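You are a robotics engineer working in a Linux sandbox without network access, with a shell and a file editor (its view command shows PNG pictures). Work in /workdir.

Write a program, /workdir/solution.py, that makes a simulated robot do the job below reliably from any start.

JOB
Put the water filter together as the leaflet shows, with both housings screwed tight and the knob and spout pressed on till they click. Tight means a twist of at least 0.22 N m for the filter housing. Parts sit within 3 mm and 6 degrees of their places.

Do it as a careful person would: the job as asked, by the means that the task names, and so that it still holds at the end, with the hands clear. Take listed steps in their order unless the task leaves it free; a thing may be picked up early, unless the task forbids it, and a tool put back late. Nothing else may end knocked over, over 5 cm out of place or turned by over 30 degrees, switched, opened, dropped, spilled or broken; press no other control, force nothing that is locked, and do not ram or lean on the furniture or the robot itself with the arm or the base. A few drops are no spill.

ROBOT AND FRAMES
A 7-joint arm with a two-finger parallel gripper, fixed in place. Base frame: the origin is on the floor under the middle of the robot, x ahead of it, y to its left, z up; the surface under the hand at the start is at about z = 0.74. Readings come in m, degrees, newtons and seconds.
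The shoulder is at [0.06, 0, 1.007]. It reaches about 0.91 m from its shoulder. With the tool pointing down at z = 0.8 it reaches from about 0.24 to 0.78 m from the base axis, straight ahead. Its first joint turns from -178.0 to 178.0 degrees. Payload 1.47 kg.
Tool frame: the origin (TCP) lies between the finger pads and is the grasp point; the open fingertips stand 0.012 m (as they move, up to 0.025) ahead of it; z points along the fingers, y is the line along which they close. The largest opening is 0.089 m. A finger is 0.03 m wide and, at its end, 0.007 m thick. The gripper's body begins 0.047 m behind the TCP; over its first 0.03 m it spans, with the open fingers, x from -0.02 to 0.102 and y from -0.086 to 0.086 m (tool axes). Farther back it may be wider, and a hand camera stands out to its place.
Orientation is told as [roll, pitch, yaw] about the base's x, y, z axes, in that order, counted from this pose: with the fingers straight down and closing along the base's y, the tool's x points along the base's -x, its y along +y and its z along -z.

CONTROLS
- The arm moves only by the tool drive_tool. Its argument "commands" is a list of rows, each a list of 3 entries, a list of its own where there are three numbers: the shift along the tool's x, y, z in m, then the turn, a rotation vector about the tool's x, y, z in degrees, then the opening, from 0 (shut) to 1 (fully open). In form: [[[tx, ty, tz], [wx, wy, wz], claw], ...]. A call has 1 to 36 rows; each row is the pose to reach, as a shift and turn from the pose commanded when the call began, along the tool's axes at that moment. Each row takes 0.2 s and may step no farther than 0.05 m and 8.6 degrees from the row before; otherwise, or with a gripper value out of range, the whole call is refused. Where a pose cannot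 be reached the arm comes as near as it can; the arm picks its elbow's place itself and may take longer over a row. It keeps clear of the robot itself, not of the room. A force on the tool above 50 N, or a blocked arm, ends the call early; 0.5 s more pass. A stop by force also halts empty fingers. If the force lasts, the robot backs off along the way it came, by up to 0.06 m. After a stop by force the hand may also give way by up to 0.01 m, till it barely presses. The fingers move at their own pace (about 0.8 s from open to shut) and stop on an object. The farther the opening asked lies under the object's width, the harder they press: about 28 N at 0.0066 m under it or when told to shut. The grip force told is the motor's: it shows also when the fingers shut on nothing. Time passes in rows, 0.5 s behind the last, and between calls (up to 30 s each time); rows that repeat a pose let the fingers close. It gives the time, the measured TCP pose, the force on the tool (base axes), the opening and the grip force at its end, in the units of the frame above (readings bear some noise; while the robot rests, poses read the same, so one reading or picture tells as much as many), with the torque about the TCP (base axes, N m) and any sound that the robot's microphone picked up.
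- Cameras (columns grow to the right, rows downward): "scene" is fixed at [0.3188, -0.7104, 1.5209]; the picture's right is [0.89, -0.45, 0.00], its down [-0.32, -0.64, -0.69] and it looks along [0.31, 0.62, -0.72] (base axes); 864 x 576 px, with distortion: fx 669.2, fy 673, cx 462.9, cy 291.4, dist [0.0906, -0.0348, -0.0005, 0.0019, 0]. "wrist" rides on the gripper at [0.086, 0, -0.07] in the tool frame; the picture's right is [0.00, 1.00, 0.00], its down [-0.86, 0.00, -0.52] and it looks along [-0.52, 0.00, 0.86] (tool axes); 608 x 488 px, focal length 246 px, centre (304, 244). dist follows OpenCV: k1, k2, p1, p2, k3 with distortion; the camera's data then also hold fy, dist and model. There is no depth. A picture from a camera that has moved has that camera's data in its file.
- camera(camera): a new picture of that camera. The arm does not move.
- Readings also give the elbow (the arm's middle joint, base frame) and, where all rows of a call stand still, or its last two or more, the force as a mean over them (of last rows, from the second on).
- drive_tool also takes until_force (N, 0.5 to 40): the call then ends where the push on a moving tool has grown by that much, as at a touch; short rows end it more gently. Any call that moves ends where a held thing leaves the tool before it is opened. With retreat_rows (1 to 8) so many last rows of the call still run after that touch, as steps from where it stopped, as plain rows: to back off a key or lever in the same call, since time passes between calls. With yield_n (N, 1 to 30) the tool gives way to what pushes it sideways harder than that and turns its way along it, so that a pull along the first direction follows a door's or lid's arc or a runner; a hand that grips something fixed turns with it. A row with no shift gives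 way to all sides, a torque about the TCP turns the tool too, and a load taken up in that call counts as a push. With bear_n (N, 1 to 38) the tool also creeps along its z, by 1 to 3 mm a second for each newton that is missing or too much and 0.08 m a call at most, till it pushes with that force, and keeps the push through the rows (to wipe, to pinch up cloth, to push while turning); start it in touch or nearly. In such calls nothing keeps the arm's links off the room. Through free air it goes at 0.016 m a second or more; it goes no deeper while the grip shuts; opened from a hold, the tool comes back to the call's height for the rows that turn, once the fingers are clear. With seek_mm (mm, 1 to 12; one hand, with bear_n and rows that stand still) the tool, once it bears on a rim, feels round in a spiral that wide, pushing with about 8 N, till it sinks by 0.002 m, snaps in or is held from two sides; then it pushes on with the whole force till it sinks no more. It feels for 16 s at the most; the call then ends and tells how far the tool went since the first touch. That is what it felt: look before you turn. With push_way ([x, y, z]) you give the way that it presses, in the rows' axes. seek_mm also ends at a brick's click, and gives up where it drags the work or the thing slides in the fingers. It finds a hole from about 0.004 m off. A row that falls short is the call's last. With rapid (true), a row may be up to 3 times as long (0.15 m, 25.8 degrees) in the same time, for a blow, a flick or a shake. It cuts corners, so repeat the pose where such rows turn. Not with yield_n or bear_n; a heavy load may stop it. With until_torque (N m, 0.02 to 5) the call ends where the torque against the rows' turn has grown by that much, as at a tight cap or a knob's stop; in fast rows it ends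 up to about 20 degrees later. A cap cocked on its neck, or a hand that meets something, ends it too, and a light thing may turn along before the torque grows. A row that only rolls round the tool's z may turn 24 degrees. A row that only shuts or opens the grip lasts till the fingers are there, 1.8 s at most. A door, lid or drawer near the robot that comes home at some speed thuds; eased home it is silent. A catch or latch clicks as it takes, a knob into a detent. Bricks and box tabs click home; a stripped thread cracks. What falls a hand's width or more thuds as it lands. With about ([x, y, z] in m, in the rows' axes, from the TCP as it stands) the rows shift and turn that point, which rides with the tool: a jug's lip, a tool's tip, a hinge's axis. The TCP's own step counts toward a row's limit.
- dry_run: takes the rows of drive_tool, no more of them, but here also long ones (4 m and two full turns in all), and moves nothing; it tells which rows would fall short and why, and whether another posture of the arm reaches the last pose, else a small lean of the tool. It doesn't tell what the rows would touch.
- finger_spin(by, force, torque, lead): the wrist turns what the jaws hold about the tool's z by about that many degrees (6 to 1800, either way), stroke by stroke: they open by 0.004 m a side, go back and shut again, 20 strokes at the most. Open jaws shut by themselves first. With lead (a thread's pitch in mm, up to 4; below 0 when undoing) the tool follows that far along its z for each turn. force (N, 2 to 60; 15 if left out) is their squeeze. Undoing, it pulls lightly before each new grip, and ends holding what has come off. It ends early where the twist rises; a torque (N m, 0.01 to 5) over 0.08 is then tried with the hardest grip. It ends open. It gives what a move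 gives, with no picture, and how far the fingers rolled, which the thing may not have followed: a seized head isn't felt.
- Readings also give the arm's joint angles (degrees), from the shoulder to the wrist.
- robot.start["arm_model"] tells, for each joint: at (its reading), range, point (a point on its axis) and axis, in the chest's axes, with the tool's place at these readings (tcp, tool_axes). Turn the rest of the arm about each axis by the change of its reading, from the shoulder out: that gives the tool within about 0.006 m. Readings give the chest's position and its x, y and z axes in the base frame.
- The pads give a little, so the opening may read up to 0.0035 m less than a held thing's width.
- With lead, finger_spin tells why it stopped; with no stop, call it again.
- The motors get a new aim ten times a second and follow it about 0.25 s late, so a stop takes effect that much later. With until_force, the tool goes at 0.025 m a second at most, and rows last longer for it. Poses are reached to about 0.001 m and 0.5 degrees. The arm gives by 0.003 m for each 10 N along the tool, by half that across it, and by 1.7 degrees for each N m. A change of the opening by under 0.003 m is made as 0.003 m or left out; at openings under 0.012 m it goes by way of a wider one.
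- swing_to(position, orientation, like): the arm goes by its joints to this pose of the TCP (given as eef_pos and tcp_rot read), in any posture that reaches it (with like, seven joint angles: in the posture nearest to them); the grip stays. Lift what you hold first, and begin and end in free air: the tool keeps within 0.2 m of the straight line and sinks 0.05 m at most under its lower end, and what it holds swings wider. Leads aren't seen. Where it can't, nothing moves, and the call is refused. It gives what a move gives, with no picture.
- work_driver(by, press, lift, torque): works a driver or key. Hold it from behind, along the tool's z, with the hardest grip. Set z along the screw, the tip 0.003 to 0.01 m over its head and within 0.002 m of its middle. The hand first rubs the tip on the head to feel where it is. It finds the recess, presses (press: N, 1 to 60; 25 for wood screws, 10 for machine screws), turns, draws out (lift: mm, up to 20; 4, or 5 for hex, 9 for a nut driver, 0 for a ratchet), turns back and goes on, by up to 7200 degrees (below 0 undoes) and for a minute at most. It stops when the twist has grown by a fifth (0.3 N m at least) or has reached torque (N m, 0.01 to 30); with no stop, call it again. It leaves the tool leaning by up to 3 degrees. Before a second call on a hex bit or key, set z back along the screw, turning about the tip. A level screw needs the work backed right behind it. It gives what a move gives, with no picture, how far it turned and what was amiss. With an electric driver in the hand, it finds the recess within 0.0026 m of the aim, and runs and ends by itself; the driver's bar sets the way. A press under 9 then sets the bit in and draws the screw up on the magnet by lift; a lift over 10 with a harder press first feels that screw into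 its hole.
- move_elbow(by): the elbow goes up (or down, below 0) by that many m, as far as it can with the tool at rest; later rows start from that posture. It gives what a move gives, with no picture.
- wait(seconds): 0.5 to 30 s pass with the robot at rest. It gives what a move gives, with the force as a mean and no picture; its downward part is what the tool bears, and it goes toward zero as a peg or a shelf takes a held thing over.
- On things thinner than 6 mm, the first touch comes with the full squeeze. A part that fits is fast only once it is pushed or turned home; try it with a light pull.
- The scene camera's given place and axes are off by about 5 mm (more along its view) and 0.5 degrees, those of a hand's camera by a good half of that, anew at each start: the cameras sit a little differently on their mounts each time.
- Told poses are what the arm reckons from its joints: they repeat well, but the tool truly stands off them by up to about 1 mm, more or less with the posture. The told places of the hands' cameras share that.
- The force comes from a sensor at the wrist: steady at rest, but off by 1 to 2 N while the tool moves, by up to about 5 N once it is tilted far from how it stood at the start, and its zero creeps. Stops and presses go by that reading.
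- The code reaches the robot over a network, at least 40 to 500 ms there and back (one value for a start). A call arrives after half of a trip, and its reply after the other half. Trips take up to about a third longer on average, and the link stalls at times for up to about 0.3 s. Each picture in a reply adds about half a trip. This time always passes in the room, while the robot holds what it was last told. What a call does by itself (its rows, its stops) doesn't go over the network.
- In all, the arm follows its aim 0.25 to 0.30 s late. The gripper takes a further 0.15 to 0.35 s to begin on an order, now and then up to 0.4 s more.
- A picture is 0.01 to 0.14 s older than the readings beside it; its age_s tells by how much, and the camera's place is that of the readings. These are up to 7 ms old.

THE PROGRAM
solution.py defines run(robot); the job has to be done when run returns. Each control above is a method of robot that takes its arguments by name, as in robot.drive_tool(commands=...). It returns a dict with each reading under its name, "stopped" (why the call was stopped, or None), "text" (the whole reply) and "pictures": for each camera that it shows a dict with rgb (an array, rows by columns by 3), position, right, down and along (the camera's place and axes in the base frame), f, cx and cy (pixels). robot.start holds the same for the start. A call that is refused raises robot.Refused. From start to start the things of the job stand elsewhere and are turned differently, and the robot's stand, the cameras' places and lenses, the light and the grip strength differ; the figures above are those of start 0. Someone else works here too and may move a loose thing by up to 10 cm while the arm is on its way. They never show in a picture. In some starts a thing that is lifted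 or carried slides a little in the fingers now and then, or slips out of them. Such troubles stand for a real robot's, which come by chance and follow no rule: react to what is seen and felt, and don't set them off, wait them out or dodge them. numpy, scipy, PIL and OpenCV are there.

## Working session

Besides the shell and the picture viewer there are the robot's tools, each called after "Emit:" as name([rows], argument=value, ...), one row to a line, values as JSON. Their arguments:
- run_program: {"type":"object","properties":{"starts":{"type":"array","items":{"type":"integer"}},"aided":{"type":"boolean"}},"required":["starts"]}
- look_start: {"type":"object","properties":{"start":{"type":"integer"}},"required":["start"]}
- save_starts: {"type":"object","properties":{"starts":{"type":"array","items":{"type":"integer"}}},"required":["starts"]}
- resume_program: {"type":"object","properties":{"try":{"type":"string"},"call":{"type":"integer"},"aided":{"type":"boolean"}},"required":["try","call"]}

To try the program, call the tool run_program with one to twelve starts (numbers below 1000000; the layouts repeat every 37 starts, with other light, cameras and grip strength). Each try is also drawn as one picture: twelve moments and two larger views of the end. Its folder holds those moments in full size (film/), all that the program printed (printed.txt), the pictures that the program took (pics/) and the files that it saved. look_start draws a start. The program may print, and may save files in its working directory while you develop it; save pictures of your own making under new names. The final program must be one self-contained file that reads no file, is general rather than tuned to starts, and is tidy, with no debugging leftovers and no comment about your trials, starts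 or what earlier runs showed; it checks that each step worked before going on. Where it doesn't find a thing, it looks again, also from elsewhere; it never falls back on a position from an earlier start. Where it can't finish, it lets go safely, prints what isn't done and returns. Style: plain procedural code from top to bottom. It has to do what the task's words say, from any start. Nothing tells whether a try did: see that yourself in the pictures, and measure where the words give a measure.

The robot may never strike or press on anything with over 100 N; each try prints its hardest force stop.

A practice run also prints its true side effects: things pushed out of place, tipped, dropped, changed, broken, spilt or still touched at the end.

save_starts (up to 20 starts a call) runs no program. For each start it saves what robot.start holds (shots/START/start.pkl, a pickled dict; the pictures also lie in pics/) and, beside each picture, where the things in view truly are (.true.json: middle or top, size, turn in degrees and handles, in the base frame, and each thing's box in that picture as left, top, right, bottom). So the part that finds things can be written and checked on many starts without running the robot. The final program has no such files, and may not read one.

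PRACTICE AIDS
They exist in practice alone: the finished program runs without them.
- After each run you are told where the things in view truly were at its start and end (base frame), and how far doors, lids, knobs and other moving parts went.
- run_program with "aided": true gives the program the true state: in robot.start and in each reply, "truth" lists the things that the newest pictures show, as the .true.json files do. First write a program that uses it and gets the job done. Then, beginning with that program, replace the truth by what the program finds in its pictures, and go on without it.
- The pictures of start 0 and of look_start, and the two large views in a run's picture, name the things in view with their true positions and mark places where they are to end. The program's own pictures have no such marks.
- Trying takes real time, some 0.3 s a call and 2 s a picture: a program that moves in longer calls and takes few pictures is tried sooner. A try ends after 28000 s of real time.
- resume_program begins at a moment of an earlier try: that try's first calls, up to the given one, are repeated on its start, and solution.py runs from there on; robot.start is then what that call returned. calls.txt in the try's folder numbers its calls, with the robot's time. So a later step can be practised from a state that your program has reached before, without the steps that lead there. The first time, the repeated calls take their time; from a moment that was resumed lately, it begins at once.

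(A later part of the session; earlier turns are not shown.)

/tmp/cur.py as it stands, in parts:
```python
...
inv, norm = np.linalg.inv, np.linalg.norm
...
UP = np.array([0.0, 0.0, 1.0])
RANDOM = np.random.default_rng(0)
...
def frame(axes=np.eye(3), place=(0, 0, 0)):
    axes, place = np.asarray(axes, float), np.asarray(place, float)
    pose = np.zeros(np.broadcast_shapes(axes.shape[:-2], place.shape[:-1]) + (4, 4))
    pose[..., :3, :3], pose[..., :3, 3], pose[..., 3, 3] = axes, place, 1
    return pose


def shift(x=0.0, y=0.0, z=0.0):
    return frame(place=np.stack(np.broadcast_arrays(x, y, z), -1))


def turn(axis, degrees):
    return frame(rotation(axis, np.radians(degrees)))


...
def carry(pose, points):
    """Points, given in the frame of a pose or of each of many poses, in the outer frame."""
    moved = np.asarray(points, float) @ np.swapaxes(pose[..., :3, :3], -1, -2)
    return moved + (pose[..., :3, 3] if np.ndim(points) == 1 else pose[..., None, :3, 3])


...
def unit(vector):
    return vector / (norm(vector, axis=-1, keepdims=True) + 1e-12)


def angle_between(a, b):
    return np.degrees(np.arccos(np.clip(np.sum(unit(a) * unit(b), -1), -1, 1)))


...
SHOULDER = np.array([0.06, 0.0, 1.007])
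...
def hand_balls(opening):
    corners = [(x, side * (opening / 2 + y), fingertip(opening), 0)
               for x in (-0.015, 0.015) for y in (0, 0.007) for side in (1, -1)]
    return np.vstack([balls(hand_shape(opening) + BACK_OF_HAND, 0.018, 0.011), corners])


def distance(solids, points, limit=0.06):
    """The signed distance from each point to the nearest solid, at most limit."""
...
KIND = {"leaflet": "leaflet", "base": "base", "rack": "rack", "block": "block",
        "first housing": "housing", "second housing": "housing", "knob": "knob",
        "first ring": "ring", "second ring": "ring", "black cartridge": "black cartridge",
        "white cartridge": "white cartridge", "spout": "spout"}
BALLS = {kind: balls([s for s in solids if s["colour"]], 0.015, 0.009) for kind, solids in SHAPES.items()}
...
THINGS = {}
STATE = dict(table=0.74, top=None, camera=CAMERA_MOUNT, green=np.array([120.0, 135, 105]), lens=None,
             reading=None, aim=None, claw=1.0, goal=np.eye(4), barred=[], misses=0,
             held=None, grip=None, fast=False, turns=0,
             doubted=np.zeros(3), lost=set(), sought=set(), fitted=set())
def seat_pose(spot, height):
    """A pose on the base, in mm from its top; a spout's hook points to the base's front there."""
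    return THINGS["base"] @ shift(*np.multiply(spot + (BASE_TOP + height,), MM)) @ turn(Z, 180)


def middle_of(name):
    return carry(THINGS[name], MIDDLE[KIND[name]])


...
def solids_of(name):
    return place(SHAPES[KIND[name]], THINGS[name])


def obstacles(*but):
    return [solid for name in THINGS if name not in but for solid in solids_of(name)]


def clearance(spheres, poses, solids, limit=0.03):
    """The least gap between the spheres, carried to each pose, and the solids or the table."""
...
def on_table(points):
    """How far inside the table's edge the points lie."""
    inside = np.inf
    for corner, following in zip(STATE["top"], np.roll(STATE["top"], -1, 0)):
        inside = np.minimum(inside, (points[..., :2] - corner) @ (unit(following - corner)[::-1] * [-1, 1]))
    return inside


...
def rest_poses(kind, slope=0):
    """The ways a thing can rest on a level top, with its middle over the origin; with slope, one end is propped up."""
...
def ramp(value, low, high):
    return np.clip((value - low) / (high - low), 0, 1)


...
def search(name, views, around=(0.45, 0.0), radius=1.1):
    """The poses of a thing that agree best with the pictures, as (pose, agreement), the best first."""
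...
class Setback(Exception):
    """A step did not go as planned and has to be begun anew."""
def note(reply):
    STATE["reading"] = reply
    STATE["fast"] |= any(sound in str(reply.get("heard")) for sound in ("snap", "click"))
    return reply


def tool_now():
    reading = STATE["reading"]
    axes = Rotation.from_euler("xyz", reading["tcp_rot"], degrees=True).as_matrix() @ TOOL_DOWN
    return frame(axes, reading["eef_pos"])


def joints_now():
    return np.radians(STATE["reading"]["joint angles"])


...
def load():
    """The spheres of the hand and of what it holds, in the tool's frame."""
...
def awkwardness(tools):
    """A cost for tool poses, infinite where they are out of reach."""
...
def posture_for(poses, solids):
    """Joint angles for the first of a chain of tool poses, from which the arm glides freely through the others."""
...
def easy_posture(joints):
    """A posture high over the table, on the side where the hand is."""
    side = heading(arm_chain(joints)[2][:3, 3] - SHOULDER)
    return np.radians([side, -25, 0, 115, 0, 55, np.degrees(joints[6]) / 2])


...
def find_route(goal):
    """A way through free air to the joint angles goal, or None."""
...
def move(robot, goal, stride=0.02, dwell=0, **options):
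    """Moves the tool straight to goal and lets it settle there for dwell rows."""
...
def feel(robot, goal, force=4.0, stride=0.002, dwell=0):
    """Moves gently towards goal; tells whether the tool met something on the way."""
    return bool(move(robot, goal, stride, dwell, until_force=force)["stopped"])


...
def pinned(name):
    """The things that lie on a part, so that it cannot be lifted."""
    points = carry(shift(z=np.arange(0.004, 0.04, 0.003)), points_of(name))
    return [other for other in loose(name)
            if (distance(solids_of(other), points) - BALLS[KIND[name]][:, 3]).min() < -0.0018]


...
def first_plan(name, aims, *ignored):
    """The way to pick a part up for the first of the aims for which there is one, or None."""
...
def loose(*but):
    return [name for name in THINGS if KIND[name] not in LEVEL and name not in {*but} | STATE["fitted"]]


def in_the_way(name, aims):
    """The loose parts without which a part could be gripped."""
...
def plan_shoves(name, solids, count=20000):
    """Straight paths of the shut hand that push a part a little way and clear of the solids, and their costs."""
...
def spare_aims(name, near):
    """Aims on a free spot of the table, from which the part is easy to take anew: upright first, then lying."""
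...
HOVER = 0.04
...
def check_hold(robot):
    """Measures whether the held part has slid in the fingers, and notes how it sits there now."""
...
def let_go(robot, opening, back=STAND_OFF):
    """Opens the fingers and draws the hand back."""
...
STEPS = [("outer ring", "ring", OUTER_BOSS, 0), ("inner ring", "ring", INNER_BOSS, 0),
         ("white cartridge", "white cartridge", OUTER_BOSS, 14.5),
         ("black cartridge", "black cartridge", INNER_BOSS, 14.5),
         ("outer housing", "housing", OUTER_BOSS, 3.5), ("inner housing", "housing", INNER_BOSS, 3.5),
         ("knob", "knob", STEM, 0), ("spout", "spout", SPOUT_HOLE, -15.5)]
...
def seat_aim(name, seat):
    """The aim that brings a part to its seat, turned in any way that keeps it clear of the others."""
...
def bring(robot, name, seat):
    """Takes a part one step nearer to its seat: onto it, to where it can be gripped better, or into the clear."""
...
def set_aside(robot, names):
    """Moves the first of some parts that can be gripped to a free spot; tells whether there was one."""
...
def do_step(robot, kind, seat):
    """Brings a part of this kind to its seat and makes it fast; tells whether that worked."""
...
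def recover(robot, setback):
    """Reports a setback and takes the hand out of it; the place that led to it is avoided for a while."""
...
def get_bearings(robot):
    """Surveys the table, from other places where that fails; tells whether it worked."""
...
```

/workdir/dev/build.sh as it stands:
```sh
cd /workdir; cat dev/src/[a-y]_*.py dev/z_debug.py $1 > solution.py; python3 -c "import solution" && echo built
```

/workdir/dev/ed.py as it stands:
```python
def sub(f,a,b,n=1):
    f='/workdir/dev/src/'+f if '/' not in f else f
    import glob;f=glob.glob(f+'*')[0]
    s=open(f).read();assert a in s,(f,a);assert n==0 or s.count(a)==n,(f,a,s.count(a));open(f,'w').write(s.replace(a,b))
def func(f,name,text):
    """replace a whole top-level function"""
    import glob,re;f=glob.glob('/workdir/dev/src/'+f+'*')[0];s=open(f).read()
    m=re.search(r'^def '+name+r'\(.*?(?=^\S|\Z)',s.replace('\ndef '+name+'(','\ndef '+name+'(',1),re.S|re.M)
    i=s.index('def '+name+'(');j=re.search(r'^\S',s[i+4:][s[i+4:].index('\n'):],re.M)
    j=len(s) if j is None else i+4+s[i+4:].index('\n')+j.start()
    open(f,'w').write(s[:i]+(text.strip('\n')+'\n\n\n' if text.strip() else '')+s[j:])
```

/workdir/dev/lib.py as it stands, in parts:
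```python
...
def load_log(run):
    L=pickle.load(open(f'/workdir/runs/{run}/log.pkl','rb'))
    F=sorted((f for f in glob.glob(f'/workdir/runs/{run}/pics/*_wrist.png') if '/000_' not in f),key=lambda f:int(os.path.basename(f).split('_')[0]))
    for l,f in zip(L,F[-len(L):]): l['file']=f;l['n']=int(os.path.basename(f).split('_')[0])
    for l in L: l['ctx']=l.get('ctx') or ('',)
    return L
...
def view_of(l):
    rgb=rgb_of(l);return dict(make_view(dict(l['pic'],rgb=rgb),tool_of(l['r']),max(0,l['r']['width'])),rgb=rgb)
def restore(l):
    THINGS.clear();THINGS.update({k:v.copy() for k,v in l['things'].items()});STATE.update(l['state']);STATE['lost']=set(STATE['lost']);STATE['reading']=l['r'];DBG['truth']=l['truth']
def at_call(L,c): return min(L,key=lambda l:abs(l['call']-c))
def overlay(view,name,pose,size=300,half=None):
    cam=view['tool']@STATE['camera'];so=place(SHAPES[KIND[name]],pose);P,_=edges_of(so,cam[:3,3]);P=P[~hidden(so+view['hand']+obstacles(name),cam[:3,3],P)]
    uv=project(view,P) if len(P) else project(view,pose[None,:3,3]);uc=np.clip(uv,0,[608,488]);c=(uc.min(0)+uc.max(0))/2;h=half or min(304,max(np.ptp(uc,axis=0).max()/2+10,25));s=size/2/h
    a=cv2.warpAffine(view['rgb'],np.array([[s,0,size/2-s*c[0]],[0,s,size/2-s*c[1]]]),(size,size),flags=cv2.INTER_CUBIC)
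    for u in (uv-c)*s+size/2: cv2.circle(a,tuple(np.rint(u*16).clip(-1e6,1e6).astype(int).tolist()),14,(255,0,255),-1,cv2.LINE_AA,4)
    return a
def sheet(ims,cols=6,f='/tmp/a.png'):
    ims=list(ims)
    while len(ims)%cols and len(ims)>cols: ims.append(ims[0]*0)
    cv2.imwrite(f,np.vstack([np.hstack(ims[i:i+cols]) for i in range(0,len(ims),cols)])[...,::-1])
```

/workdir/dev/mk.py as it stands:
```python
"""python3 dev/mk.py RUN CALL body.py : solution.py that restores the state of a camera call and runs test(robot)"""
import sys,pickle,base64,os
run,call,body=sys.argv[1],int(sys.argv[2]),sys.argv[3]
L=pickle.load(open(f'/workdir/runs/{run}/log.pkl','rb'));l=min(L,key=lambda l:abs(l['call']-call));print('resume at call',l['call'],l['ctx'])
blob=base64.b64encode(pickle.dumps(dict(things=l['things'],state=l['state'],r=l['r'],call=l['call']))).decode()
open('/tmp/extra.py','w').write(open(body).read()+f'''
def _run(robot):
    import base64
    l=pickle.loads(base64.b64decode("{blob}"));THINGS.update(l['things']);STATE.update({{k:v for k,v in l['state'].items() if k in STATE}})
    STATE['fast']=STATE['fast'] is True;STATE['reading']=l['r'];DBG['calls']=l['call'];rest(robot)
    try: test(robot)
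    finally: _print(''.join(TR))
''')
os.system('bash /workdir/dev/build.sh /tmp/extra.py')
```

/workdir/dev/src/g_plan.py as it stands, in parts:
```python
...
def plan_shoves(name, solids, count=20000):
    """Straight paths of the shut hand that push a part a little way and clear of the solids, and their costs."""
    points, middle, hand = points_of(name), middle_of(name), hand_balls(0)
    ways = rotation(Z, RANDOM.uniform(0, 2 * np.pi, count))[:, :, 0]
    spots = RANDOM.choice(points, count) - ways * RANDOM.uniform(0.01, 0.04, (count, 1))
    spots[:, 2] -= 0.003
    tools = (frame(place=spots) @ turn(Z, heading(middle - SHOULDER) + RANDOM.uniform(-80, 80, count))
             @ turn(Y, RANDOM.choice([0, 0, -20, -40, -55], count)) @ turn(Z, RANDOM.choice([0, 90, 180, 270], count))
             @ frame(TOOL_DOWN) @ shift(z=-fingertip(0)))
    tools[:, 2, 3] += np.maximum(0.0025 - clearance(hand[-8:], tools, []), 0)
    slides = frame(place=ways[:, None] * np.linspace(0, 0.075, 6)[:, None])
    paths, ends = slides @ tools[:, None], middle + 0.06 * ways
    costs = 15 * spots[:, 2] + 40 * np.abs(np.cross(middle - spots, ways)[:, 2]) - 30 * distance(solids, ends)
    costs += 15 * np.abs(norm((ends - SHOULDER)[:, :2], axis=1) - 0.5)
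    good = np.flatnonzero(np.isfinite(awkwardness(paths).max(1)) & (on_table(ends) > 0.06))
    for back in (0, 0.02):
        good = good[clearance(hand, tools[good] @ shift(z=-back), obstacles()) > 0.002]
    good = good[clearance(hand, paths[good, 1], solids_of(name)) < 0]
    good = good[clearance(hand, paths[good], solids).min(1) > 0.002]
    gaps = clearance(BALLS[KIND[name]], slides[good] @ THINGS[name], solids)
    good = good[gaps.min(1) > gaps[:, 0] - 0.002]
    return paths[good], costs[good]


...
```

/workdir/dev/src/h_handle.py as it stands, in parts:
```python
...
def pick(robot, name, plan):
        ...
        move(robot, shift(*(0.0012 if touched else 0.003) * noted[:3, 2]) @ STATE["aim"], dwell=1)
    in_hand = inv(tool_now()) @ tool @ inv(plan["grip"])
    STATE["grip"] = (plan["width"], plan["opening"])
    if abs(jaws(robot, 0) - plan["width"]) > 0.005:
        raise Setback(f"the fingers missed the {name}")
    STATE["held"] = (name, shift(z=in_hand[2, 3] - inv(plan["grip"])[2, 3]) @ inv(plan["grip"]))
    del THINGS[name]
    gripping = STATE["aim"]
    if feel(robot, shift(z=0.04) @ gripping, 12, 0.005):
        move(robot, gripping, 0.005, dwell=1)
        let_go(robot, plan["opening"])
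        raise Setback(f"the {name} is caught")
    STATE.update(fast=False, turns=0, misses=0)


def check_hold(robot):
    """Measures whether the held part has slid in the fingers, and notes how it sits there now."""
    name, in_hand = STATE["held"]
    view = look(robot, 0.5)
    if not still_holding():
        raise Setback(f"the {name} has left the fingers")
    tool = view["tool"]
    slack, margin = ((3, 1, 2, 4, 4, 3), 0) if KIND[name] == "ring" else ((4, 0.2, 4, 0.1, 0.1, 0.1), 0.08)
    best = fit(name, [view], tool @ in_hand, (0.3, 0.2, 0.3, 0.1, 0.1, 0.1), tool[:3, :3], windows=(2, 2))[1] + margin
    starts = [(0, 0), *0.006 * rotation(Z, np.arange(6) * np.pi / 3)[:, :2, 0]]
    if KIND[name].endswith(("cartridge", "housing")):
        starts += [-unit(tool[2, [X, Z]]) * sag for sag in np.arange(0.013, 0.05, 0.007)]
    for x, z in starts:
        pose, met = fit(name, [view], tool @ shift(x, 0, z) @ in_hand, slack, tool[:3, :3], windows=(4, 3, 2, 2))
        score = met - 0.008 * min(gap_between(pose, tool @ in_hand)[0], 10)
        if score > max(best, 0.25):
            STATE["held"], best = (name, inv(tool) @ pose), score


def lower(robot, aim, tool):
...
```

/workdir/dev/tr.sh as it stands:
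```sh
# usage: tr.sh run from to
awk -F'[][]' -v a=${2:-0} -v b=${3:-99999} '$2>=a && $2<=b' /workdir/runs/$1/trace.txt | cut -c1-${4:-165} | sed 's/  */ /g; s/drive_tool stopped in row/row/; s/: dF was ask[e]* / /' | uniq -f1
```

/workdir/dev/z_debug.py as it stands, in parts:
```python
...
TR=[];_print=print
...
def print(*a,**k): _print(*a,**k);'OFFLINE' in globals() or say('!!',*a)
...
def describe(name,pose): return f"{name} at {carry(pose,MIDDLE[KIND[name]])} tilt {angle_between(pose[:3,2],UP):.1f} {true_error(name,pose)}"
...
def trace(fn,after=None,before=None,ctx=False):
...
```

```bash
cd /workdir; cat > dev/landing.py <<'EOF'
# offline: can the planner get a part back from a random landing spot near the base?
exec(open('/workdir/dev/lib.py').read())
logs={}
for f in sorted(glob.glob('/workdir/runs/0[345]*/log.pkl')):
    if os.path.getsize(f)>2e5: logs[int(f.split('start')[1].split('/')[0])%37]=f
say=lambda *a:None
ORDER=['first ring','second ring','white cartridge','black cartridge','first housing','second housing','knob','spout']
def setup(k,step,seed):
    rng=np.random.default_rng(seed)
    L=pickle.load(open(logs[k],'rb'));l=next(l for l in L if (l.get('ctx') or ('',))[0]=='inspect');restore(l)
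    STATE.update(held=None,barred=[],lost=set(),fitted=set(),misses=0)
    for n,s in list(zip(ORDER,STEPS))[:step]: THINGS[n]=seat_pose(*s[2:]);STATE['fitted'].add(n)
    name=ORDER[step];kind=KIND[name]
    STATE['reading']=dict(l['r'],width=0.0889);STATE['reading']['joint angles']=np.degrees(easy_posture(joints_now()))
    for _ in range(1000):
        p=THINGS['base'][:3,3]+np.r_[rng.normal(0,0.12,2),0]
        pose=shift(*p)@turn(Z,rng.uniform(0,360))@rest_poses(kind)[-1 if kind!='knob' else rng.integers(2)]
        pts=carry(pose,BALLS[kind][:,:3])
        if (distance(obstacles(name),pts)-BALLS[kind][:,3]).min()>0.0005 and on_table(p)>0.03 and norm(p-SHOULDER)<0.9: break
    THINGS[name]=pose
    return name,seat_pose(*STEPS[step][2:])
def fake_shove(name):
    paths,costs=plan_shoves(name,obstacles(name))
    if not len(paths): paths,costs=plan_shoves(name,obstacles(*loose()))
    if not len(paths): return 'n'
    room=np.minimum(clearance(hand_balls(0),paths[:,0],obstacles(name,'base')),clearance(hand_balls(0),paths,obstacles(name,'base',*loose())).min(1))
    costs=np.where(room>0.002,costs+awkwardness(paths).mean(1)+ramp(-room,-0.015,0),np.inf)
    w=STATE['reading']['width'];STATE['reading']['width']=0
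    try:
        for path in paths[np.argsort(costs)[:np.isfinite(costs).sum()]]:
            j=posture_for([path[0]@shift(z=-HOVER),*path[::4],path[-1]],obstacles())
            if j is not None and find_route(j):
                way=unit((path[-1]-path[0])[:3,3]);s=np.arange(0,0.075,0.002)
                hit=clearance(hand_balls(0),frame(place=s[:,None]*way)@path[0],solids_of(name))<0
                THINGS[name]=shift(*way*(0.075-s[np.argmax(hit)]))@THINGS[name]
                return 's'
    finally: STATE['reading']['width']=w
    return 'N'
def fake_aside(names):
    for n in names:
        aims=spare_aims(n,middle_of(n));plan=None if pinned(n) else first_plan(n,aims)
        if plan: THINGS[n]=shift(z=-0.008)@aims[0]['poses'][0];return True
    return False
def trial(k,step,seed):
    name,seat=setup(k,step,seed);p0=middle_of(name);out=''
    for _ in range(12):
        aims=[seat_aim(name,seat)]+spare_aims(name,carry(THINGS['base'],(-0.2,0,0)))
        plan=first_plan(name,aims)
        if plan: out+='c' if plan['width']==0.006 else 'P';break
        if fake_aside(in_the_way(name,aims)): out+='a'
        else: out+=fake_shove(name)
        if out.endswith(('nn','NN')): break
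    return name,p0,out
if __name__=='__main__' and len(sys.argv)>1:
    steps=list(map(int,sys.argv[1].split(',')));ks=sorted(logs)
    for seed in range(int(sys.argv[2]),int(sys.argv[3])):
        k=ks[seed%len(ks)];step=steps[seed//len(ks)%len(steps)];t=time.time()
        name,p0,out=trial(k,step,seed)
        _print(k,step,seed,name,np.round(carry(inv(THINGS['base']),p0)[:2]*1e3),'r %.2f'%norm((p0-SHOULDER)[:2]),out,'OK' if out[-1] in 'Pc' else 'FAIL','%.0fs'%(time.time()-t),flush=True)
EOF
export OMP_NUM_THREADS=1 OPENBLAS_NUM_THREADS=1
(timeout 540 python3 dev/landing.py 0,1 0 296 > /tmp/l_ring.txt 2>&1 &) ; timeout 540 python3 dev/landing.py 6 1000 1222 > /tmp/l_knob.txt 2>&1; sleep 5
for f in /tmp/l_ring.txt /tmp/l_knob.txt; do wc -l $f; awk '{print $(NF-2)}' $f | sort | uniq -c | sort -rn | tr '\n' ' '; echo; grep -v OK $f | head -20; done
```

```text
296 /tmp/l_ring.txt
    256 P      39 c       1 ac 
222 /tmp/l_knob.txt
    208 P       5 sP       5 nn       4 NN 
22 6 1021 knob [161. 175.] r 0.81 NN FAIL 2s
0 6 1036 knob [69. 70.] r 0.65 nn FAIL 7s
11 6 1047 knob [74. 62.] r 0.60 nn FAIL 7s
14 6 1050 knob [298.  59.] r 0.83 nn FAIL 1s
31 6 1067 knob [69. 79.] r 0.62 nn FAIL 6s
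1 6 1074 knob [ 241. -124.] r 0.85 NN FAIL 3s
20 6 1093 knob [197. 143.] r 0.86 NN FAIL 2s
14 6 1124 knob [208.  47.] r 0.74 nn FAIL 2s
1 6 1148 knob [231. -14.] r 0.82 NN FAIL 12s
```

```bash
cd /workdir; export OMP_NUM_THREADS=1 OPENBLAS_NUM_THREADS=1
(timeout 560 python3 dev/landing.py 2,3,4,5 2000 2296 > /tmp/l_cyl.txt 2>&1 &) ; timeout 560 python3 dev/landing.py 7 3000 3148 > /tmp/l_spout.txt 2>&1; sleep 3
for f in /tmp/l_cyl.txt /tmp/l_spout.txt; do wc -l $f; awk '{print $(NF-2)}' $f | sort | uniq -c | sort -rn | tr '\n' ' '; echo; grep -v OK $f | head -20; done
```

```text
296 /tmp/l_cyl.txt
    293 P       2 sP       1 ssP 
148 /tmp/l_spout.txt
    142 P       2 sP       1 ssssP       1 ssP       1 sNN       1 NN 
10 7 3044 spout [190.   5.] r 0.82 sNN FAIL 7s
18 7 3126 spout [130. 148.] r 0.83 NN FAIL 5s
```

```bash
cd /workdir; export OMP_NUM_THREADS=1 OPENBLAS_NUM_THREADS=1; python3 - <<'EOF'
exec(open('dev/ed.py').read())
sub('g_','''             @ turn(Y, RANDOM.choice([0, 0, -20, -40, -55], count)) @ turn(Z, RANDOM.choice([0, 90, 180, 270], count))
''','''             @ turn(Y, RANDOM.choice([20, 0, 0, -20, -40, -55, -70], count))
             @ turn(Z, RANDOM.choice([0, 90, 180, 270], count))
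''')
EOF
cat > /tmp/t110.py <<'EOF'
import sys;sys.argv=sys.argv[:1]
exec(open('/workdir/dev/landing.py').read())
for k,step,seed in [(22,6,1021),(0,6,1036),(11,6,1047),(14,6,1050),(31,6,1067),(1,6,1074),(20,6,1093),(14,6,1124),(1,6,1148),(10,7,3044),(18,7,3126)]:
    name,p0,out=trial(k,step,seed)
    _print(k,seed,name,out,'leaflet frame',np.round(carry(inv(THINGS['leaflet']),p0)*1e3),flush=True)
EOF
python3 /tmp/t110.py
```

```text
22 1021 knob NN leaflet frame [-88. 239.  15.]
0 1036 knob sssP leaflet frame [-191.    7.   15.]
11 1047 knob sP leaflet frame [-151.  117.   15.]
14 1050 knob nn leaflet frame [121.  -7.  15.]
31 1067 knob sP leaflet frame [-193.  209.   15.]
1 1074 knob NN leaflet frame [ -40. -207.   15.]
20 1093 knob NN leaflet frame [-70.  82.  15.]
14 1124 knob nn leaflet frame [ 31. -21.  15.]
1 1148 knob NN leaflet frame [-34. -97.  10.]
10 3044 spout sNN leaflet frame [-92.  20.  11.]
18 3126 spout NsP leaflet frame [-120.   87.   11.]
```

```bash
cd /workdir; cat > /tmp/x.py <<'EOF'
_grips=grips_of;FORCE=[None]
def grips_of(kind):
    g=_grips(kind)
    if kind!='ring' or FORCE[0] is None: return g
    w,o,G,c=g[1];ok=np.abs(angle_between(G[:,:3,2],-UP)-FORCE[0])<1
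    return [(g[0][0],g[0][1],g[0][2],g[0][3]+20),(w,o,G,np.where(ok,0,10.))]
def _run(robot):
    note(robot.start); STATE["aim"] = tool_now()
    rng=np.random.default_rng()
    try:
        get_bearings(robot)
        FORCE[0]=rng.choice([30,45,60])
        do_step(robot, STEPS[0][1], seat_pose(*STEPS[0][2:]))
        FORCE[0]=None
        set_aside(robot,[n for n in KIND if KIND[n]=='ring' and n not in STATE['fitted']])
        FORCE[0]=rng.choice([45,60])
        do_step(robot, STEPS[1][1], seat_pose(*STEPS[1][2:]))
    finally: _print(''.join(t for t in TR if any(w in t for w in('plan','picked','hold','!!','=====','lowered'))))
EOF
bash dev/build.sh /tmp/x.py
```

```text
built
```

Emit:
run_program(starts=[23,10,20,18], aided=true)

```text
start 23: the program ran to its end; ended at 265 s after 160 calls; force stops 0; side effects: none; picture: runs/068_start23/film.png
truly, at the start (base frame, m): sealing ring middle [0.59, 0.315, 0.754], turned -45.0 degrees; white filter cartridge middle [0.367, 0.478, 0.787], turned 82.0 degrees; sealing ring middle [0.654, 0.251, 0.754], turned -45.0 degrees; black filter cartridge middle [0.438, 0.744, 0.787], turned 137.0 degrees; filter housing middle [0.274, 0.644, 0.768], turned 116.0 degrees; filter housing middle [0.558, 0.636, 0.768], turned 105.0 degrees; spout middle [0.399, 0.323, 0.751], turned -151.0 degrees; tap knob middle [0.583, 0.485, 0.751], turned 114.0 degrees
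truly, at the end (base frame, m): sealing ring middle [0.388, 0.588, 0.77], turned -55.0 degrees; white filter cartridge middle [0.367, 0.478, 0.787], turned 82.0 degrees; sealing ring middle [0.45, 0.526, 0.77], turned -38.0 degrees; black filter cartridge middle [0.438, 0.744, 0.787], turned 137.0 degrees; filter housing middle [0.274, 0.644, 0.768], turned 116.0 degrees; filter housing middle [0.558, 0.636, 0.768], turned 105.0 degrees; spout middle [0.399, 0.323, 0.751], turned -151.0 degrees; tap knob middle [0.583, 0.485, 0.751], turned 114.0 degrees; leaflet middle [0.755, 0.742, 0.873], turned -43.0 degrees
[54] plan second ring seat=True 0s cost 0.57 w 0.006/0.022 lean 45 tcp [-6.8093 25.2    31.0225] tilt 45 yz -0.00 xz 0.71 spare 0.255
[64] picked met 0.86 w 0.0048 dz -2.2
[66] hold met 0.81/0.86 w 0.0048 d [-1.2 -0.7 -0.7 -1.3  0.4 -0.7]  err [-0.  -0.5 -0.7] true tilt 1 yaw -50.0
[70] hold met 0.88/0.89 w 0.0048 d [ 0.4 -0.9 -2.3 -0.3  1.9 -0.2]  err [ 0.1  0.1 -1. ] true tilt 1 yaw -55.0
[73] lowered True [-0.8  0.5 -6.3] F [-0.7, 1.2, 0.1]
[85] ===== ring True t=149
[96] plan first ring seat=False 0s cost 0.99 w 0.011/0.022 lean 0 tcp [ 0.     22.4    27.8465] tilt 0 yz -0.00 xz 0.00 spare 0.079
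[108] picked met 0.83 w 0.0105 dz -2.1
[110] hold met 0.81/0.81 w 0.0105 d [-0.1 -0.2  0.4  0.2 -0.6 -0. ]  err [-0.5 -0.1  0.7] true tilt 0 yaw -44.0
[113] hold met 0.82/0.82 w 0.0105 d [-0.2 -0.3  0.3 -0.1 -0.7 -0. ]  err [-1.1 -0.5 -0.2] true tilt 0 yaw -49.0
[117] lowered True [ 0.2  0.2 -0.5] F [-0.2, 0.3, 0.4]
[127] plan first ring seat=True 0s cost 1.10 w 0.006/0.022 lean 45 tcp [ 6.8093 25.2    31.0225] tilt 45 yz 0.00 xz 0.71 spare 0.323
[139] picked met 0.87 w 0.0048 dz -1.8
[141] hold met 0.67/0.89 w 0.0048 d [-1.9  0.3 -0.4  1.3 -0.   0.7]  err [ 0.  -0.2 -0.4] true tilt 0 yaw -44.0
[145] hold met 0.72/0.89 w 0.0048 d [-1.2 -0.2 -2.1 -0.8  0.7 -0.4]  err [-0.1 -0.8  0.2] true tilt 2 yaw -36.0
[148] lowered True [-0.7  0.4 -7.3] F [-0.9, 1.7, 0.1]
[160] ===== ring True t=264

cpu 34 pics 31

start 10: the program ran to its end; ended at 401 s after 239 calls; force stops 0; side effects: none; picture: runs/068_start10/film.png
truly, at the start (base frame, m): sealing ring middle [0.64, -0.195, 0.754], turned -90.0 degrees; white filter cartridge middle [0.737, 0.34, 0.787], turned -71.0 degrees; sealing ring middle [0.64, -0.285, 0.754], turned -90.0 degrees; black filter cartridge middle [0.657, 0.273, 0.787], turned -96.0 degrees; filter housing middle [0.478, 0.112, 0.768], turned 148.0 degrees; filter housing middle [0.847, 0.14, 0.768], turned 138.0 degrees; spout middle [0.756, -0.061, 0.751], turned 62.0 degrees; tap knob middle [0.625, 0.065, 0.751], turned 36.0 degrees
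truly, at the end (base frame, m): sealing ring middle [0.69, 0.142, 0.77], turned -79.0 degrees; white filter cartridge middle [0.737, 0.34, 0.787], turned -71.0 degrees; sealing ring middle [0.69, 0.054, 0.77], turned -62.0 degrees; black filter cartridge middle [0.657, 0.273, 0.787], turned -96.0 degrees; filter housing middle [0.478, 0.112, 0.768], turned 148.0 degrees; filter housing middle [0.847, 0.14, 0.768], turned 138.0 degrees; spout middle [0.756, -0.061, 0.751], turned 62.0 degrees; tap knob middle [0.625, 0.065, 0.751], turned 36.0 degrees; leaflet middle [1.063, 0.034, 0.873], turned -90.0 degrees
trying again: stopped in row 7: the held thing left the tool; the commanded pose is now the measured one
trying again: stopped in row 4: the held thing left the tool; the commanded pose is now the measured one
[57] plan second ring seat=True 0s cost 0.32 w 0.006/0.022 lean 30 tcp [ 0.6755 25.2    31.83  ] tilt 30 yz -0.00 xz 0.50 spare 0.225
[67] picked met 0.85 w 0.0053 dz -2.4
[69] hold met 0.28/0.87 w 0.0053 d [ 3.9 -0.3  2.1 -1.2 -0.4 -0.4]  err [ 0.4 -0.7 -1.6] true tilt 2 yaw -83.0
[70] !! trying again: stopped in row 7: the held thing left the tool; the commanded pose is now the measured one
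[92] plan second ring seat=True 0s cost 0.70 w 0.006/0.022 lean 30 tcp [-0.6755 25.2    31.83  ] tilt 30 yz 0.01 xz 0.50 spare 0.297
[103] picked met 0.90 w 0.0045 dz -1.4
[105] hold met 0.80/0.86 w 0.0045 d [ 1.2  0.7  0.7  0.1 -0.8  0.1]  err [-0.1 -0.6 -0.2] true tilt 0 yaw -80.0
[109] hold met 0.84/0.85 w 0.0045 d [-2.2  0.8  5.2  3.4 -1.9  1.1]  err [ 1.  -0.8 -0.7] true tilt 1 yaw -79.0
[112] lowered True [ 0.2 -0.2 -6.6] F [0.2, -0.2, 0.5]
[124] ===== ring True t=219
[135] plan first ring seat=False 0s cost 0.97 w 0.011/0.022 lean 0 tcp [ 0.     22.4    27.8465] tilt 1 yz 0.01 xz 0.00 spare 0.069
[147] picked met 0.87 w 0.0107 dz -1.9
[149] hold met 0.77/0.78 w 0.0107 d [-0.6  0.2  2.4  0.9 -1.  -0. ]  err [-0.9 -0.7 -0. ] true tilt 0 yaw -91.0
[152] hold met 0.80/0.80 w 0.0107 d [ 0.8  0.5 -0.4 -0.   0.2  0. ]  err [-0.5 -0.4 -0.3] true tilt 1 yaw -91.0
[156] lowered True [-0.   0.2  1. ] F [0.0, 0.0, 0.2]
[166] plan first ring seat=True 0s cost 1.01 w 0.006/0.022 lean 45 tcp [ 6.8093 25.2    31.0225] tilt 45 yz 0.00 xz 0.71 spare 0.318
[177] picked met 0.86 w 0.0047 dz -0.9
[179] hold met 0.87/0.89 w 0.0047 d [-1.5  1.4  3.2  2.5 -0.5  1.4]  err [-0.3 -0.2 -2.2] true tilt 0 yaw -91.0
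[180] !! trying again: stopped in row 4: the held thing left the tool; the commanded pose is now the measured one
[204] plan first ring seat=True 0s cost 1.02 w 0.006/0.022 lean 45 tcp [ 6.8093 25.2    31.0225] tilt 45 yz 0.00 xz 0.71 spare 0.324
[215] picked met 0.88 w 0.0045 dz -0.4
[217] hold met 0.84/0.89 w 0.0045 d [-0.1  1.2  0.9  1.1  0.7  0.6]  err [-0.3 -1.2 -1.4] true tilt 0 yaw -87.0
[222] hold met 0.89/0.89 w 0.0045 d [-0.9  0.8  0.5  1.2  0.5  0.7]  err [ 0.7 -0.8 -1.7] true tilt 1 yaw -62.0
[225] lowered True [-0.1 -0.1 -7.1] F [0.1, -0.5, 0.7]
[239] ===== ring True t=401

cpu 41 pics 47

start 20: the program ran to its end; ended at 339 s after 171 calls; force stops 0; side effects: none; picture: runs/068_start20/film.png
truly, at the start (base frame, m): sealing ring middle [0.315, -0.591, 0.754], turned -135.0 degrees; white filter cartridge middle [0.373, -0.365, 0.787], turned -68.0 degrees; sealing ring middle [0.251, -0.654, 0.754], turned -135.0 degrees; black filter cartridge middle [0.637, -0.267, 0.787], turned 155.0 degrees; filter housing middle [0.487, -0.278, 0.768], turned 32.0 degrees; filter housing middle [0.717, -0.48, 0.768], turned -155.0 degrees; spout middle [0.639, -0.417, 0.751], turned 35.0 degrees; tap knob middle [0.136, -0.539, 0.751], turned 10.0 degrees
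truly, at the end (base frame, m): sealing ring middle [0.589, -0.388, 0.77], turned -150.0 degrees; white filter cartridge middle [0.373, -0.365, 0.787], turned -68.0 degrees; sealing ring middle [0.527, -0.45, 0.77], turned -140.0 degrees; black filter cartridge middle [0.637, -0.267, 0.787], turned 155.0 degrees; filter housing middle [0.487, -0.278, 0.768], turned 32.0 degrees; filter housing middle [0.717, -0.48, 0.768], turned -155.0 degrees; spout middle [0.639, -0.417, 0.751], turned 35.0 degrees; tap knob middle [0.136, -0.539, 0.751], turned 10.0 degrees; leaflet middle [0.808, -0.666, 0.873], turned -139.0 degrees
[58] plan first ring seat=True 0s cost 0.30 w 0.006/0.022 lean 30 tcp [ 0.6755 25.2    31.83  ] tilt 30 yz -0.00 xz 0.50 spare 0.191
[68] picked met 0.84 w 0.0048 dz -2.6
[70] hold met 0.84/0.87 w 0.0048 d [-1.6 -0.8  2.6 -2.4 -1.9 -0.8]  err [-0.2  0.3 -1.7] true tilt 1 yaw -140.0
[74] hold met 0.81/0.84 w 0.0048 d [ 1.4 -0.1 -3.8  1.6  1.6  0.6]  err [ 0.2  0.5 -0.6] true tilt 4 yaw -145.0
[77] lowered True [ 0.4  0.8 -7.3] F [-0.4, -0.9, 1.3]
[89] ===== ring True t=186
[101] plan second ring seat=False 0s cost 1.03 w 0.011/0.022 lean 0 tcp [ 0.     22.4    27.8465] tilt 0 yz 0.00 xz 0.00 spare 0.043
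[113] picked met 0.83 w 0.0104 dz -2.3
[115] hold met 0.83/0.83 w 0.0104 d [-1.1  0.4  1.4 -0.1 -1.6 -0. ]  err [ 0.4 -0.4  1.5] true tilt 0 yaw -137.0
[121] hold met 0.81/0.82 w 0.0104 d [-0.7  0.3  0.3  0.2 -0.7 -0. ]  err [ 0.2 -0.1  0.8] true tilt 0 yaw -127.0
[125] lowered True [ 0.9 -0.3 -0.2] F [0.1, 0.5, 0.6]
[134] plan second ring seat=True 0s cost 1.48 w 0.006/0.022 lean 60 tcp [-13.83    25.2     28.3053] tilt 60 yz -0.00 xz 0.87 spare 0.196
[146] picked met 0.87 w 0.0048 dz -1.1
[148] hold met 0.80/0.89 w 0.0048 d [ 0.5 -0.8  0.2 -0.8  1.2 -0.8]  err [ 0.1  1.1 -1.2] true tilt 0 yaw -129.0
[155] hold met 0.89/0.89 w 0.0048 d [-0.5 -0.2  0.3 -0.3  0.8 -0.3]  err [ 0.7  1.8 -0.5] true tilt 3 yaw -138.0
[158] lowered True [ 0.  -0.6 -6.5] F [-0.2, -1.4, 2.2]
[171] ===== ring True t=338

cpu 33 pics 31

start 18: the program ran to its end; ended at 476 s after 295 calls; force stops 0; side effects: none; picture: runs/068_start18/film.png
truly, at the start (base frame, m): sealing ring middle [0.54, 0.105, 0.754], turned -90.0 degrees; white filter cartridge middle [0.672, 0.491, 0.787], turned -56.0 degrees; sealing ring middle [0.54, 0.015, 0.754], turned -90.0 degrees; black filter cartridge middle [0.413, 0.555, 0.787], turned -154.0 degrees; filter housing middle [0.504, 0.376, 0.768], turned -137.0 degrees; filter housing middle [0.762, 0.461, 0.768], turned 118.0 degrees; spout middle [0.52, 0.201, 0.761], turned -177.0 degrees; tap knob middle [0.66, 0.215, 0.751], turned 75.0 degrees
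truly, at the end (base frame, m): sealing ring middle [0.59, 0.442, 0.77], turned -95.0 degrees; white filter cartridge middle [0.672, 0.491, 0.787], turned -56.0 degrees; sealing ring middle [0.59, 0.354, 0.77], turned -97.0 degrees; black filter cartridge middle [0.413, 0.555, 0.787], turned -154.0 degrees; filter housing middle [0.504, 0.376, 0.768], turned -137.0 degrees; filter housing middle [0.762, 0.461, 0.768], turned 118.0 degrees; spout middle [0.582, 0.546, 0.764], turned 90.0 degrees; tap knob middle [0.66, 0.215, 0.751], turned 75.0 degrees; leaflet middle [0.933, 0.413, 0.873], turned -90.0 degrees
[59] plan second ring seat=True 0s cost 0.35 w 0.006/0.022 lean 30 tcp [ 0.6755 25.2    31.83  ] tilt 30 yz -0.00 xz 0.50 spare 0.331
[69] picked met 0.75 w 0.0106 dz 0.5
[71] hold met 0.38/0.45 w 0.0106 d [-0.4 -0.3 -0.7  1.1  0.1  0.4]  err [-0.8  2.9 40.4] true tilt 0 yaw -91.0
[75] hold met 0.29/0.38 w 0.0106 d [ 0.6 -0.8  4.3 -0.1 -1.1 -0. ]  err [ 50.9 340.6  70.9] true tilt 0 yaw -91.0
[78] lowered True [ 0.5 -0.1 -6.9] F [0.4, 0.0, -0.4]
[124] plan second ring seat=True 0s cost 0.36 w 0.006/0.022 lean 30 tcp [ 0.6755 25.2    31.83  ] tilt 30 yz 0.00 xz 0.50 spare 0.331
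[136] picked met 0.85 w 0.0049 dz -2.0
[138] hold met 0.86/0.86 w 0.0049 d [ 0.6 -0.1  0.7 -0.8 -0.  -0.3]  err [-0.5  1.   0. ] true tilt 0 yaw -90.0
[142] hold met 0.84/0.84 w 0.0049 d [ 0.5 -0.2  1.2 -0.9 -0.8 -0.3]  err [-1.   0.7  0. ] true tilt 1 yaw -91.0
[145] lowered True [-0.3 -0.1 -6.9] F [0.2, 0.1, -0.2]
[216] ===== ring True t=355
[224] plan first ring seat=False 0s cost 1.06 w 0.011/0.022 lean 0 tcp [ 0.     22.4    27.8465] tilt 0 yz -0.00 xz 0.00 spare 0.241
[235] picked met 0.86 w 0.0106 dz -1.6
[237] hold met 0.82/0.83 w 0.0106 d [-0.3  0.3  0.3  0.2 -0.4 -0. ]  err [0.1 0.2 0.4] true tilt 0 yaw -90.0
[241] hold met 0.81/0.81 w 0.0106 d [-0.2  0.1  1.  -0.3 -1.1 -0. ]  err [-0.1  0.8  0.2] true tilt 0 yaw -91.0
[245] lowered True [-0.1 -0.3 -0.2] F [0.2, 0.1, 0.3]
[255] plan first ring seat=True 0s cost 1.09 w 0.006/0.022 lean 45 tcp [ 6.8093 25.2    31.0225] tilt 45 yz 0.00 xz 0.71 spare 0.320
[267] picked met 0.84 w 0.0049 dz -1.2
[269] hold met 0.86/0.89 w 0.0049 d [-1.   1.4  2.9  2.6  0.   1.5]  err [-0.2  0.7 -2.2] true tilt 0 yaw -89.0
[279] hold met 0.89/0.89 w 0.0046 d [ 0.6  1.1 -1.9  0.4  2.2  0.3]  err [-1.3  0.8 -2.6] true tilt 3 yaw -86.0
[282] lowered True [-0.5 -0.2 -7.1] F [0.4, 0.1, 0.1]
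[295] ===== ring True t=476

cpu 49 pics 52
```

```bash
cd /workdir; bash dev/tr.sh 068_start18 0 124; cat > /tmp/t111.py <<'EOF'
exec(open('/workdir/dev/lib.py').read())
L=load_log('068_start18')
ims=[]
for c in (55,59,64,71):
    l=at_call(L,c);restore(l);v=view_of(l);_print(l['call'],l['ctx'],describe('spout',THINGS['spout']), pinned('second ring') if 'second ring' in THINGS else '')
    ims.append(overlay(v,'spout',THINGS['spout'],400,half=170))
sheet(ims,4)
EOF
python3 /tmp/t111.py
```

```text
[48] survey 26s missing [] base [0.5895 0.3505 0.7406] 0.1
[59] inspect 1s second ring at [0.5399 0.1054 0.7546] tilt 0.0 err [-0.1 0.4 0.6] true tilt 0 yaw -90.0
[59] plan second ring seat=True 0s cost 0.35 w 0.006/0.022 lean 30 tcp [ 0.6755 25.2 31.83 ] tilt 30 yz -0.00 xz 0.50 spare 0.331
[66] row 5 z=0.7837 F=[-0.2, 0.2, 0.8] w=0.0224
[69] picked met 0.75 w 0.0106 dz 0.5
[71] hold met 0.38/0.45 w 0.0106 d [-0.4 -0.3 -0.7 1.1 0.1 0.4] err [-0.8 2.9 40.4] true tilt 0 yaw -91.0
[71] place seat=True 0s tilt 30 yz 0.02 xz 0.50 spare 0.095
[75] hold met 0.29/0.38 w 0.0106 d [ 0.6 -0.8 4.3 -0.1 -1.1 -0. ] err [ 50.9 340.6 70.9] true tilt 0 yaw -91.0
[78] lowered True [ 0.5 -0.1 -6.9] F [0.4, 0.0, -0.4]
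[99] track: lost spout
[99] find_missing second ring ['second ring', 'spout']
[124] inspect 11s second ring at [0.5401 0.1035 0.7546] tilt 0.0 err [0.1 0.5 0.6] true tilt 0 yaw -91.0
[124] plan second ring seat=True 0s cost 0.36 w 0.006/0.022 lean 30 tcp [ 0.6755 25.2 31.83 ] tilt 30 yz 0.00 xz 0.50 spare 0.331
53 ('inspect', 'second ring') spout at [0.4759 0.2052 0.7515] tilt 94.1 err [-39.7   3.6  -9. ] true tilt 93 yaw -177.0 []
59 ('inspect', 'second ring') spout at [0.4759 0.2052 0.7515] tilt 94.1 err [-39.7   3.6  -9. ] true tilt 93 yaw -177.0 []
63 ('pick', 'second ring') spout at [0.4759 0.2052 0.7515] tilt 94.1 err [-39.7   3.6  -9. ] true tilt 93 yaw -177.0 []
71 ('check_hold',) spout at [0.4759 0.2052 0.7515] tilt 94.1 err [-54.7   1.6 -42. ] true tilt 80 yaw 18.0 
```

View /tmp/a.png

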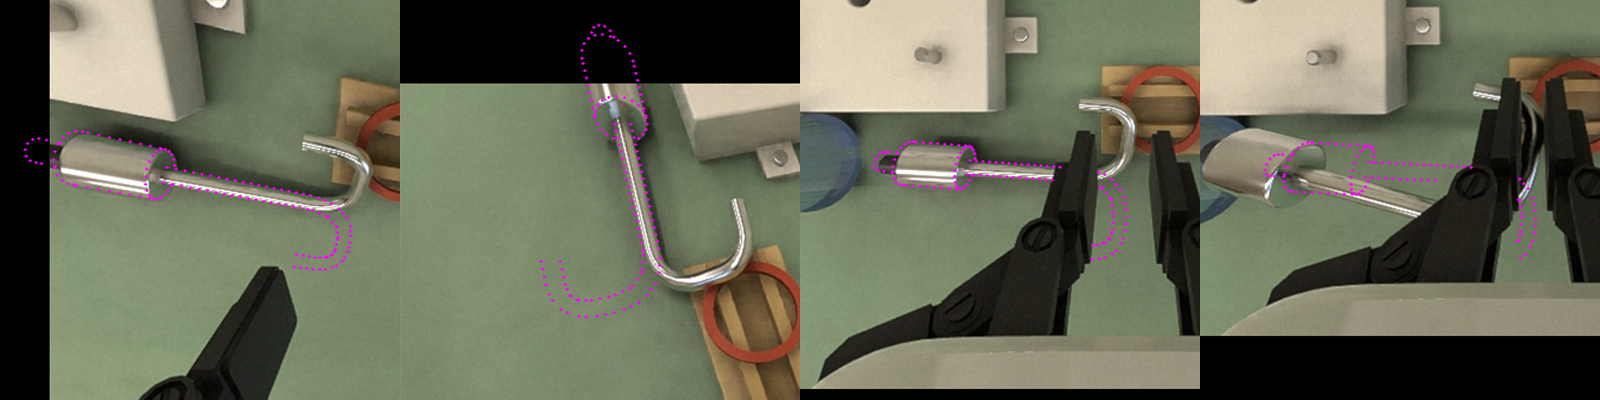

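```bash
cd /workdir; python3 - <<'EOF'
import glob,re,numpy as np
first=[];
for f in sorted(glob.glob('runs/0[3-6]*/trace.txt')):
    L=open(f).read().split('\n');ring=False;fresh=False
    for l in L:
        if ' plan ' in l and 'cost' in l: ring='ring' in l
        if 'picked met' in l: fresh=True
        m=re.search(r'hold met ([\d.]+)/([\d.]+) w ([\d.]+)',l)
        if m and fresh:
            fresh=False
            if ring and float(m.group(3))<0.016: first.append((float(m.group(2)),f.split('/')[1],l[:150]))
first.sort()
print(len(first),np.percentile([x[0] for x in first],[1,5,25,50]))
for x in first[:10]: print(x)
EOF
```

```text
224 [0.76 0.78 0.8  0.82]
(0.45, '068_start18', '[71] hold met 0.38/0.45 w 0.0106 d [-0.4 -0.3 -0.7  1.1  0.1  0.4]  err [-0.8  2.9 40.4] true tilt 0 yaw -91.0')
(0.76, '047_start21', '[107] hold met 0.68/0.76 w 0.0097 d [ 0.7 -0.1 -0.8 -0.7  0.6  0. ]  err [ 1.5 -0.1  1.3] true tilt 0 yaw -84.0')
(0.76, '047_start26', '[323] hold met 0.73/0.76 w 0.01 d [-0.9  0.2  1.   0.5  0.2  0. ]  err [-0.9  0.2 -0.8] true tilt 0 yaw -89.0')
(0.76, '047_start4', '[216] hold met 0.66/0.76 w 0.0108 d [ 0.1  0.5  0.4  1.4 -0.8 -0. ]  err [ 0.3 -0.1 -0.7] true tilt 15 yaw -89.0')
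(0.77, '036_start24', '[167] hold met 0.74/0.77 w 0.0097 d [-0.5  0.3  2.3  1.4 -1.3 -0. ]  err [-1.5  1.3 -2.3] true tilt 0 yaw -93.0')
(0.77, '036_start5', '[68] hold met 0.75/0.77 w 0.0108 d [ 0.5 -0.1 -1.3 -0.9  0.3  0. ]  err [ 0.2 -1.2  1.3] true tilt 0 yaw -90.0')
(0.77, '045_start0', '[220] hold met 0.54/0.77 w 0.0094 d [-0.6  0.9  3.1  0.5  1.  -0. ]  err [-1.7 -0.4 -1.1] true tilt 15 yaw -78.0')
(0.77, '047_start21', '[193] hold met 0.77/0.77 w 0.0108 d [ 0.7 -0.2 -0.7 -0.2 -0.1 -0. ]  err [ 0.4  1.2 -0.5] true tilt 168 yaw -71.0')
(0.77, '047_start8', '[109] hold met 0.76/0.77 w 0.0108 d [ 0.5 -0.5 -0.6 -0.9  0.7  0. ]  err [0.1 0.3 0.4] true tilt 1 yaw -88.0')
(0.78, '041_start52', '[71] hold met 0.78/0.78 w 0.0097 d [ 0.6 -0.3  0.6  0.2 -0.8 -0. ]  err [-0.7  0.7  0.3] true tilt 0 yaw -91.0')
```

```bash
cd /workdir; python3 - <<'EOF'
exec(open('dev/ed.py').read())
sub('h_','''    if feel(robot, shift(z=0.04) @ gripping, 12, 0.005):
        move(robot, gripping, 0.005, dwell=1)
        let_go(robot, plan["opening"])
        raise Setback(f"the {name} is caught")
''','''    if feel(robot, shift(z=0.04) @ gripping, 12, 0.005) or kind == "ring" and check_hold(robot) < 0.55:
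        feel(robot, gripping, 15, 0.005, dwell=1)
        let_go(robot, plan["opening"])
        raise Setback(f"the {name} does not come up with the fingers")
''')
sub('h_','''    """Measures whether the held part has slid in the fingers, and notes how it sits there now."""
''','''    """Notes how the held part sits in the fingers, where it may have slid; gives how well the picture agrees."""
''')
sub('h_','''            STATE["held"], best = (name, inv(tool) @ pose), score
''','''            STATE["held"], best = (name, inv(tool) @ pose), score
    return best
''')
EOF
cat > /tmp/body.py <<'EOF'
_grips=grips_of;FORCE=[30]
def grips_of(kind):
    g=_grips(kind)
    if kind!='ring' or not FORCE: return g
    w,o,G,c=g[1];ok=np.abs(angle_between(G[:,:3,2],-UP)-FORCE.pop())<1
    return [(g[0][0],g[0][1],g[0][2],g[0][3]+20),(w,o,G,np.where(ok,0,10.))]
def test(robot):
    seat=seat_pose(*STEPS[0][2:])
    try: bring(robot,'second ring',seat)
    except Setback as e: recover(robot,e)
    do_step(robot,'ring',seat)
EOF
python3 dev/mk.py 068_start18 59 /tmp/body.py
```

```text
built
resume at call 59 ('inspect', 'second ring')
```

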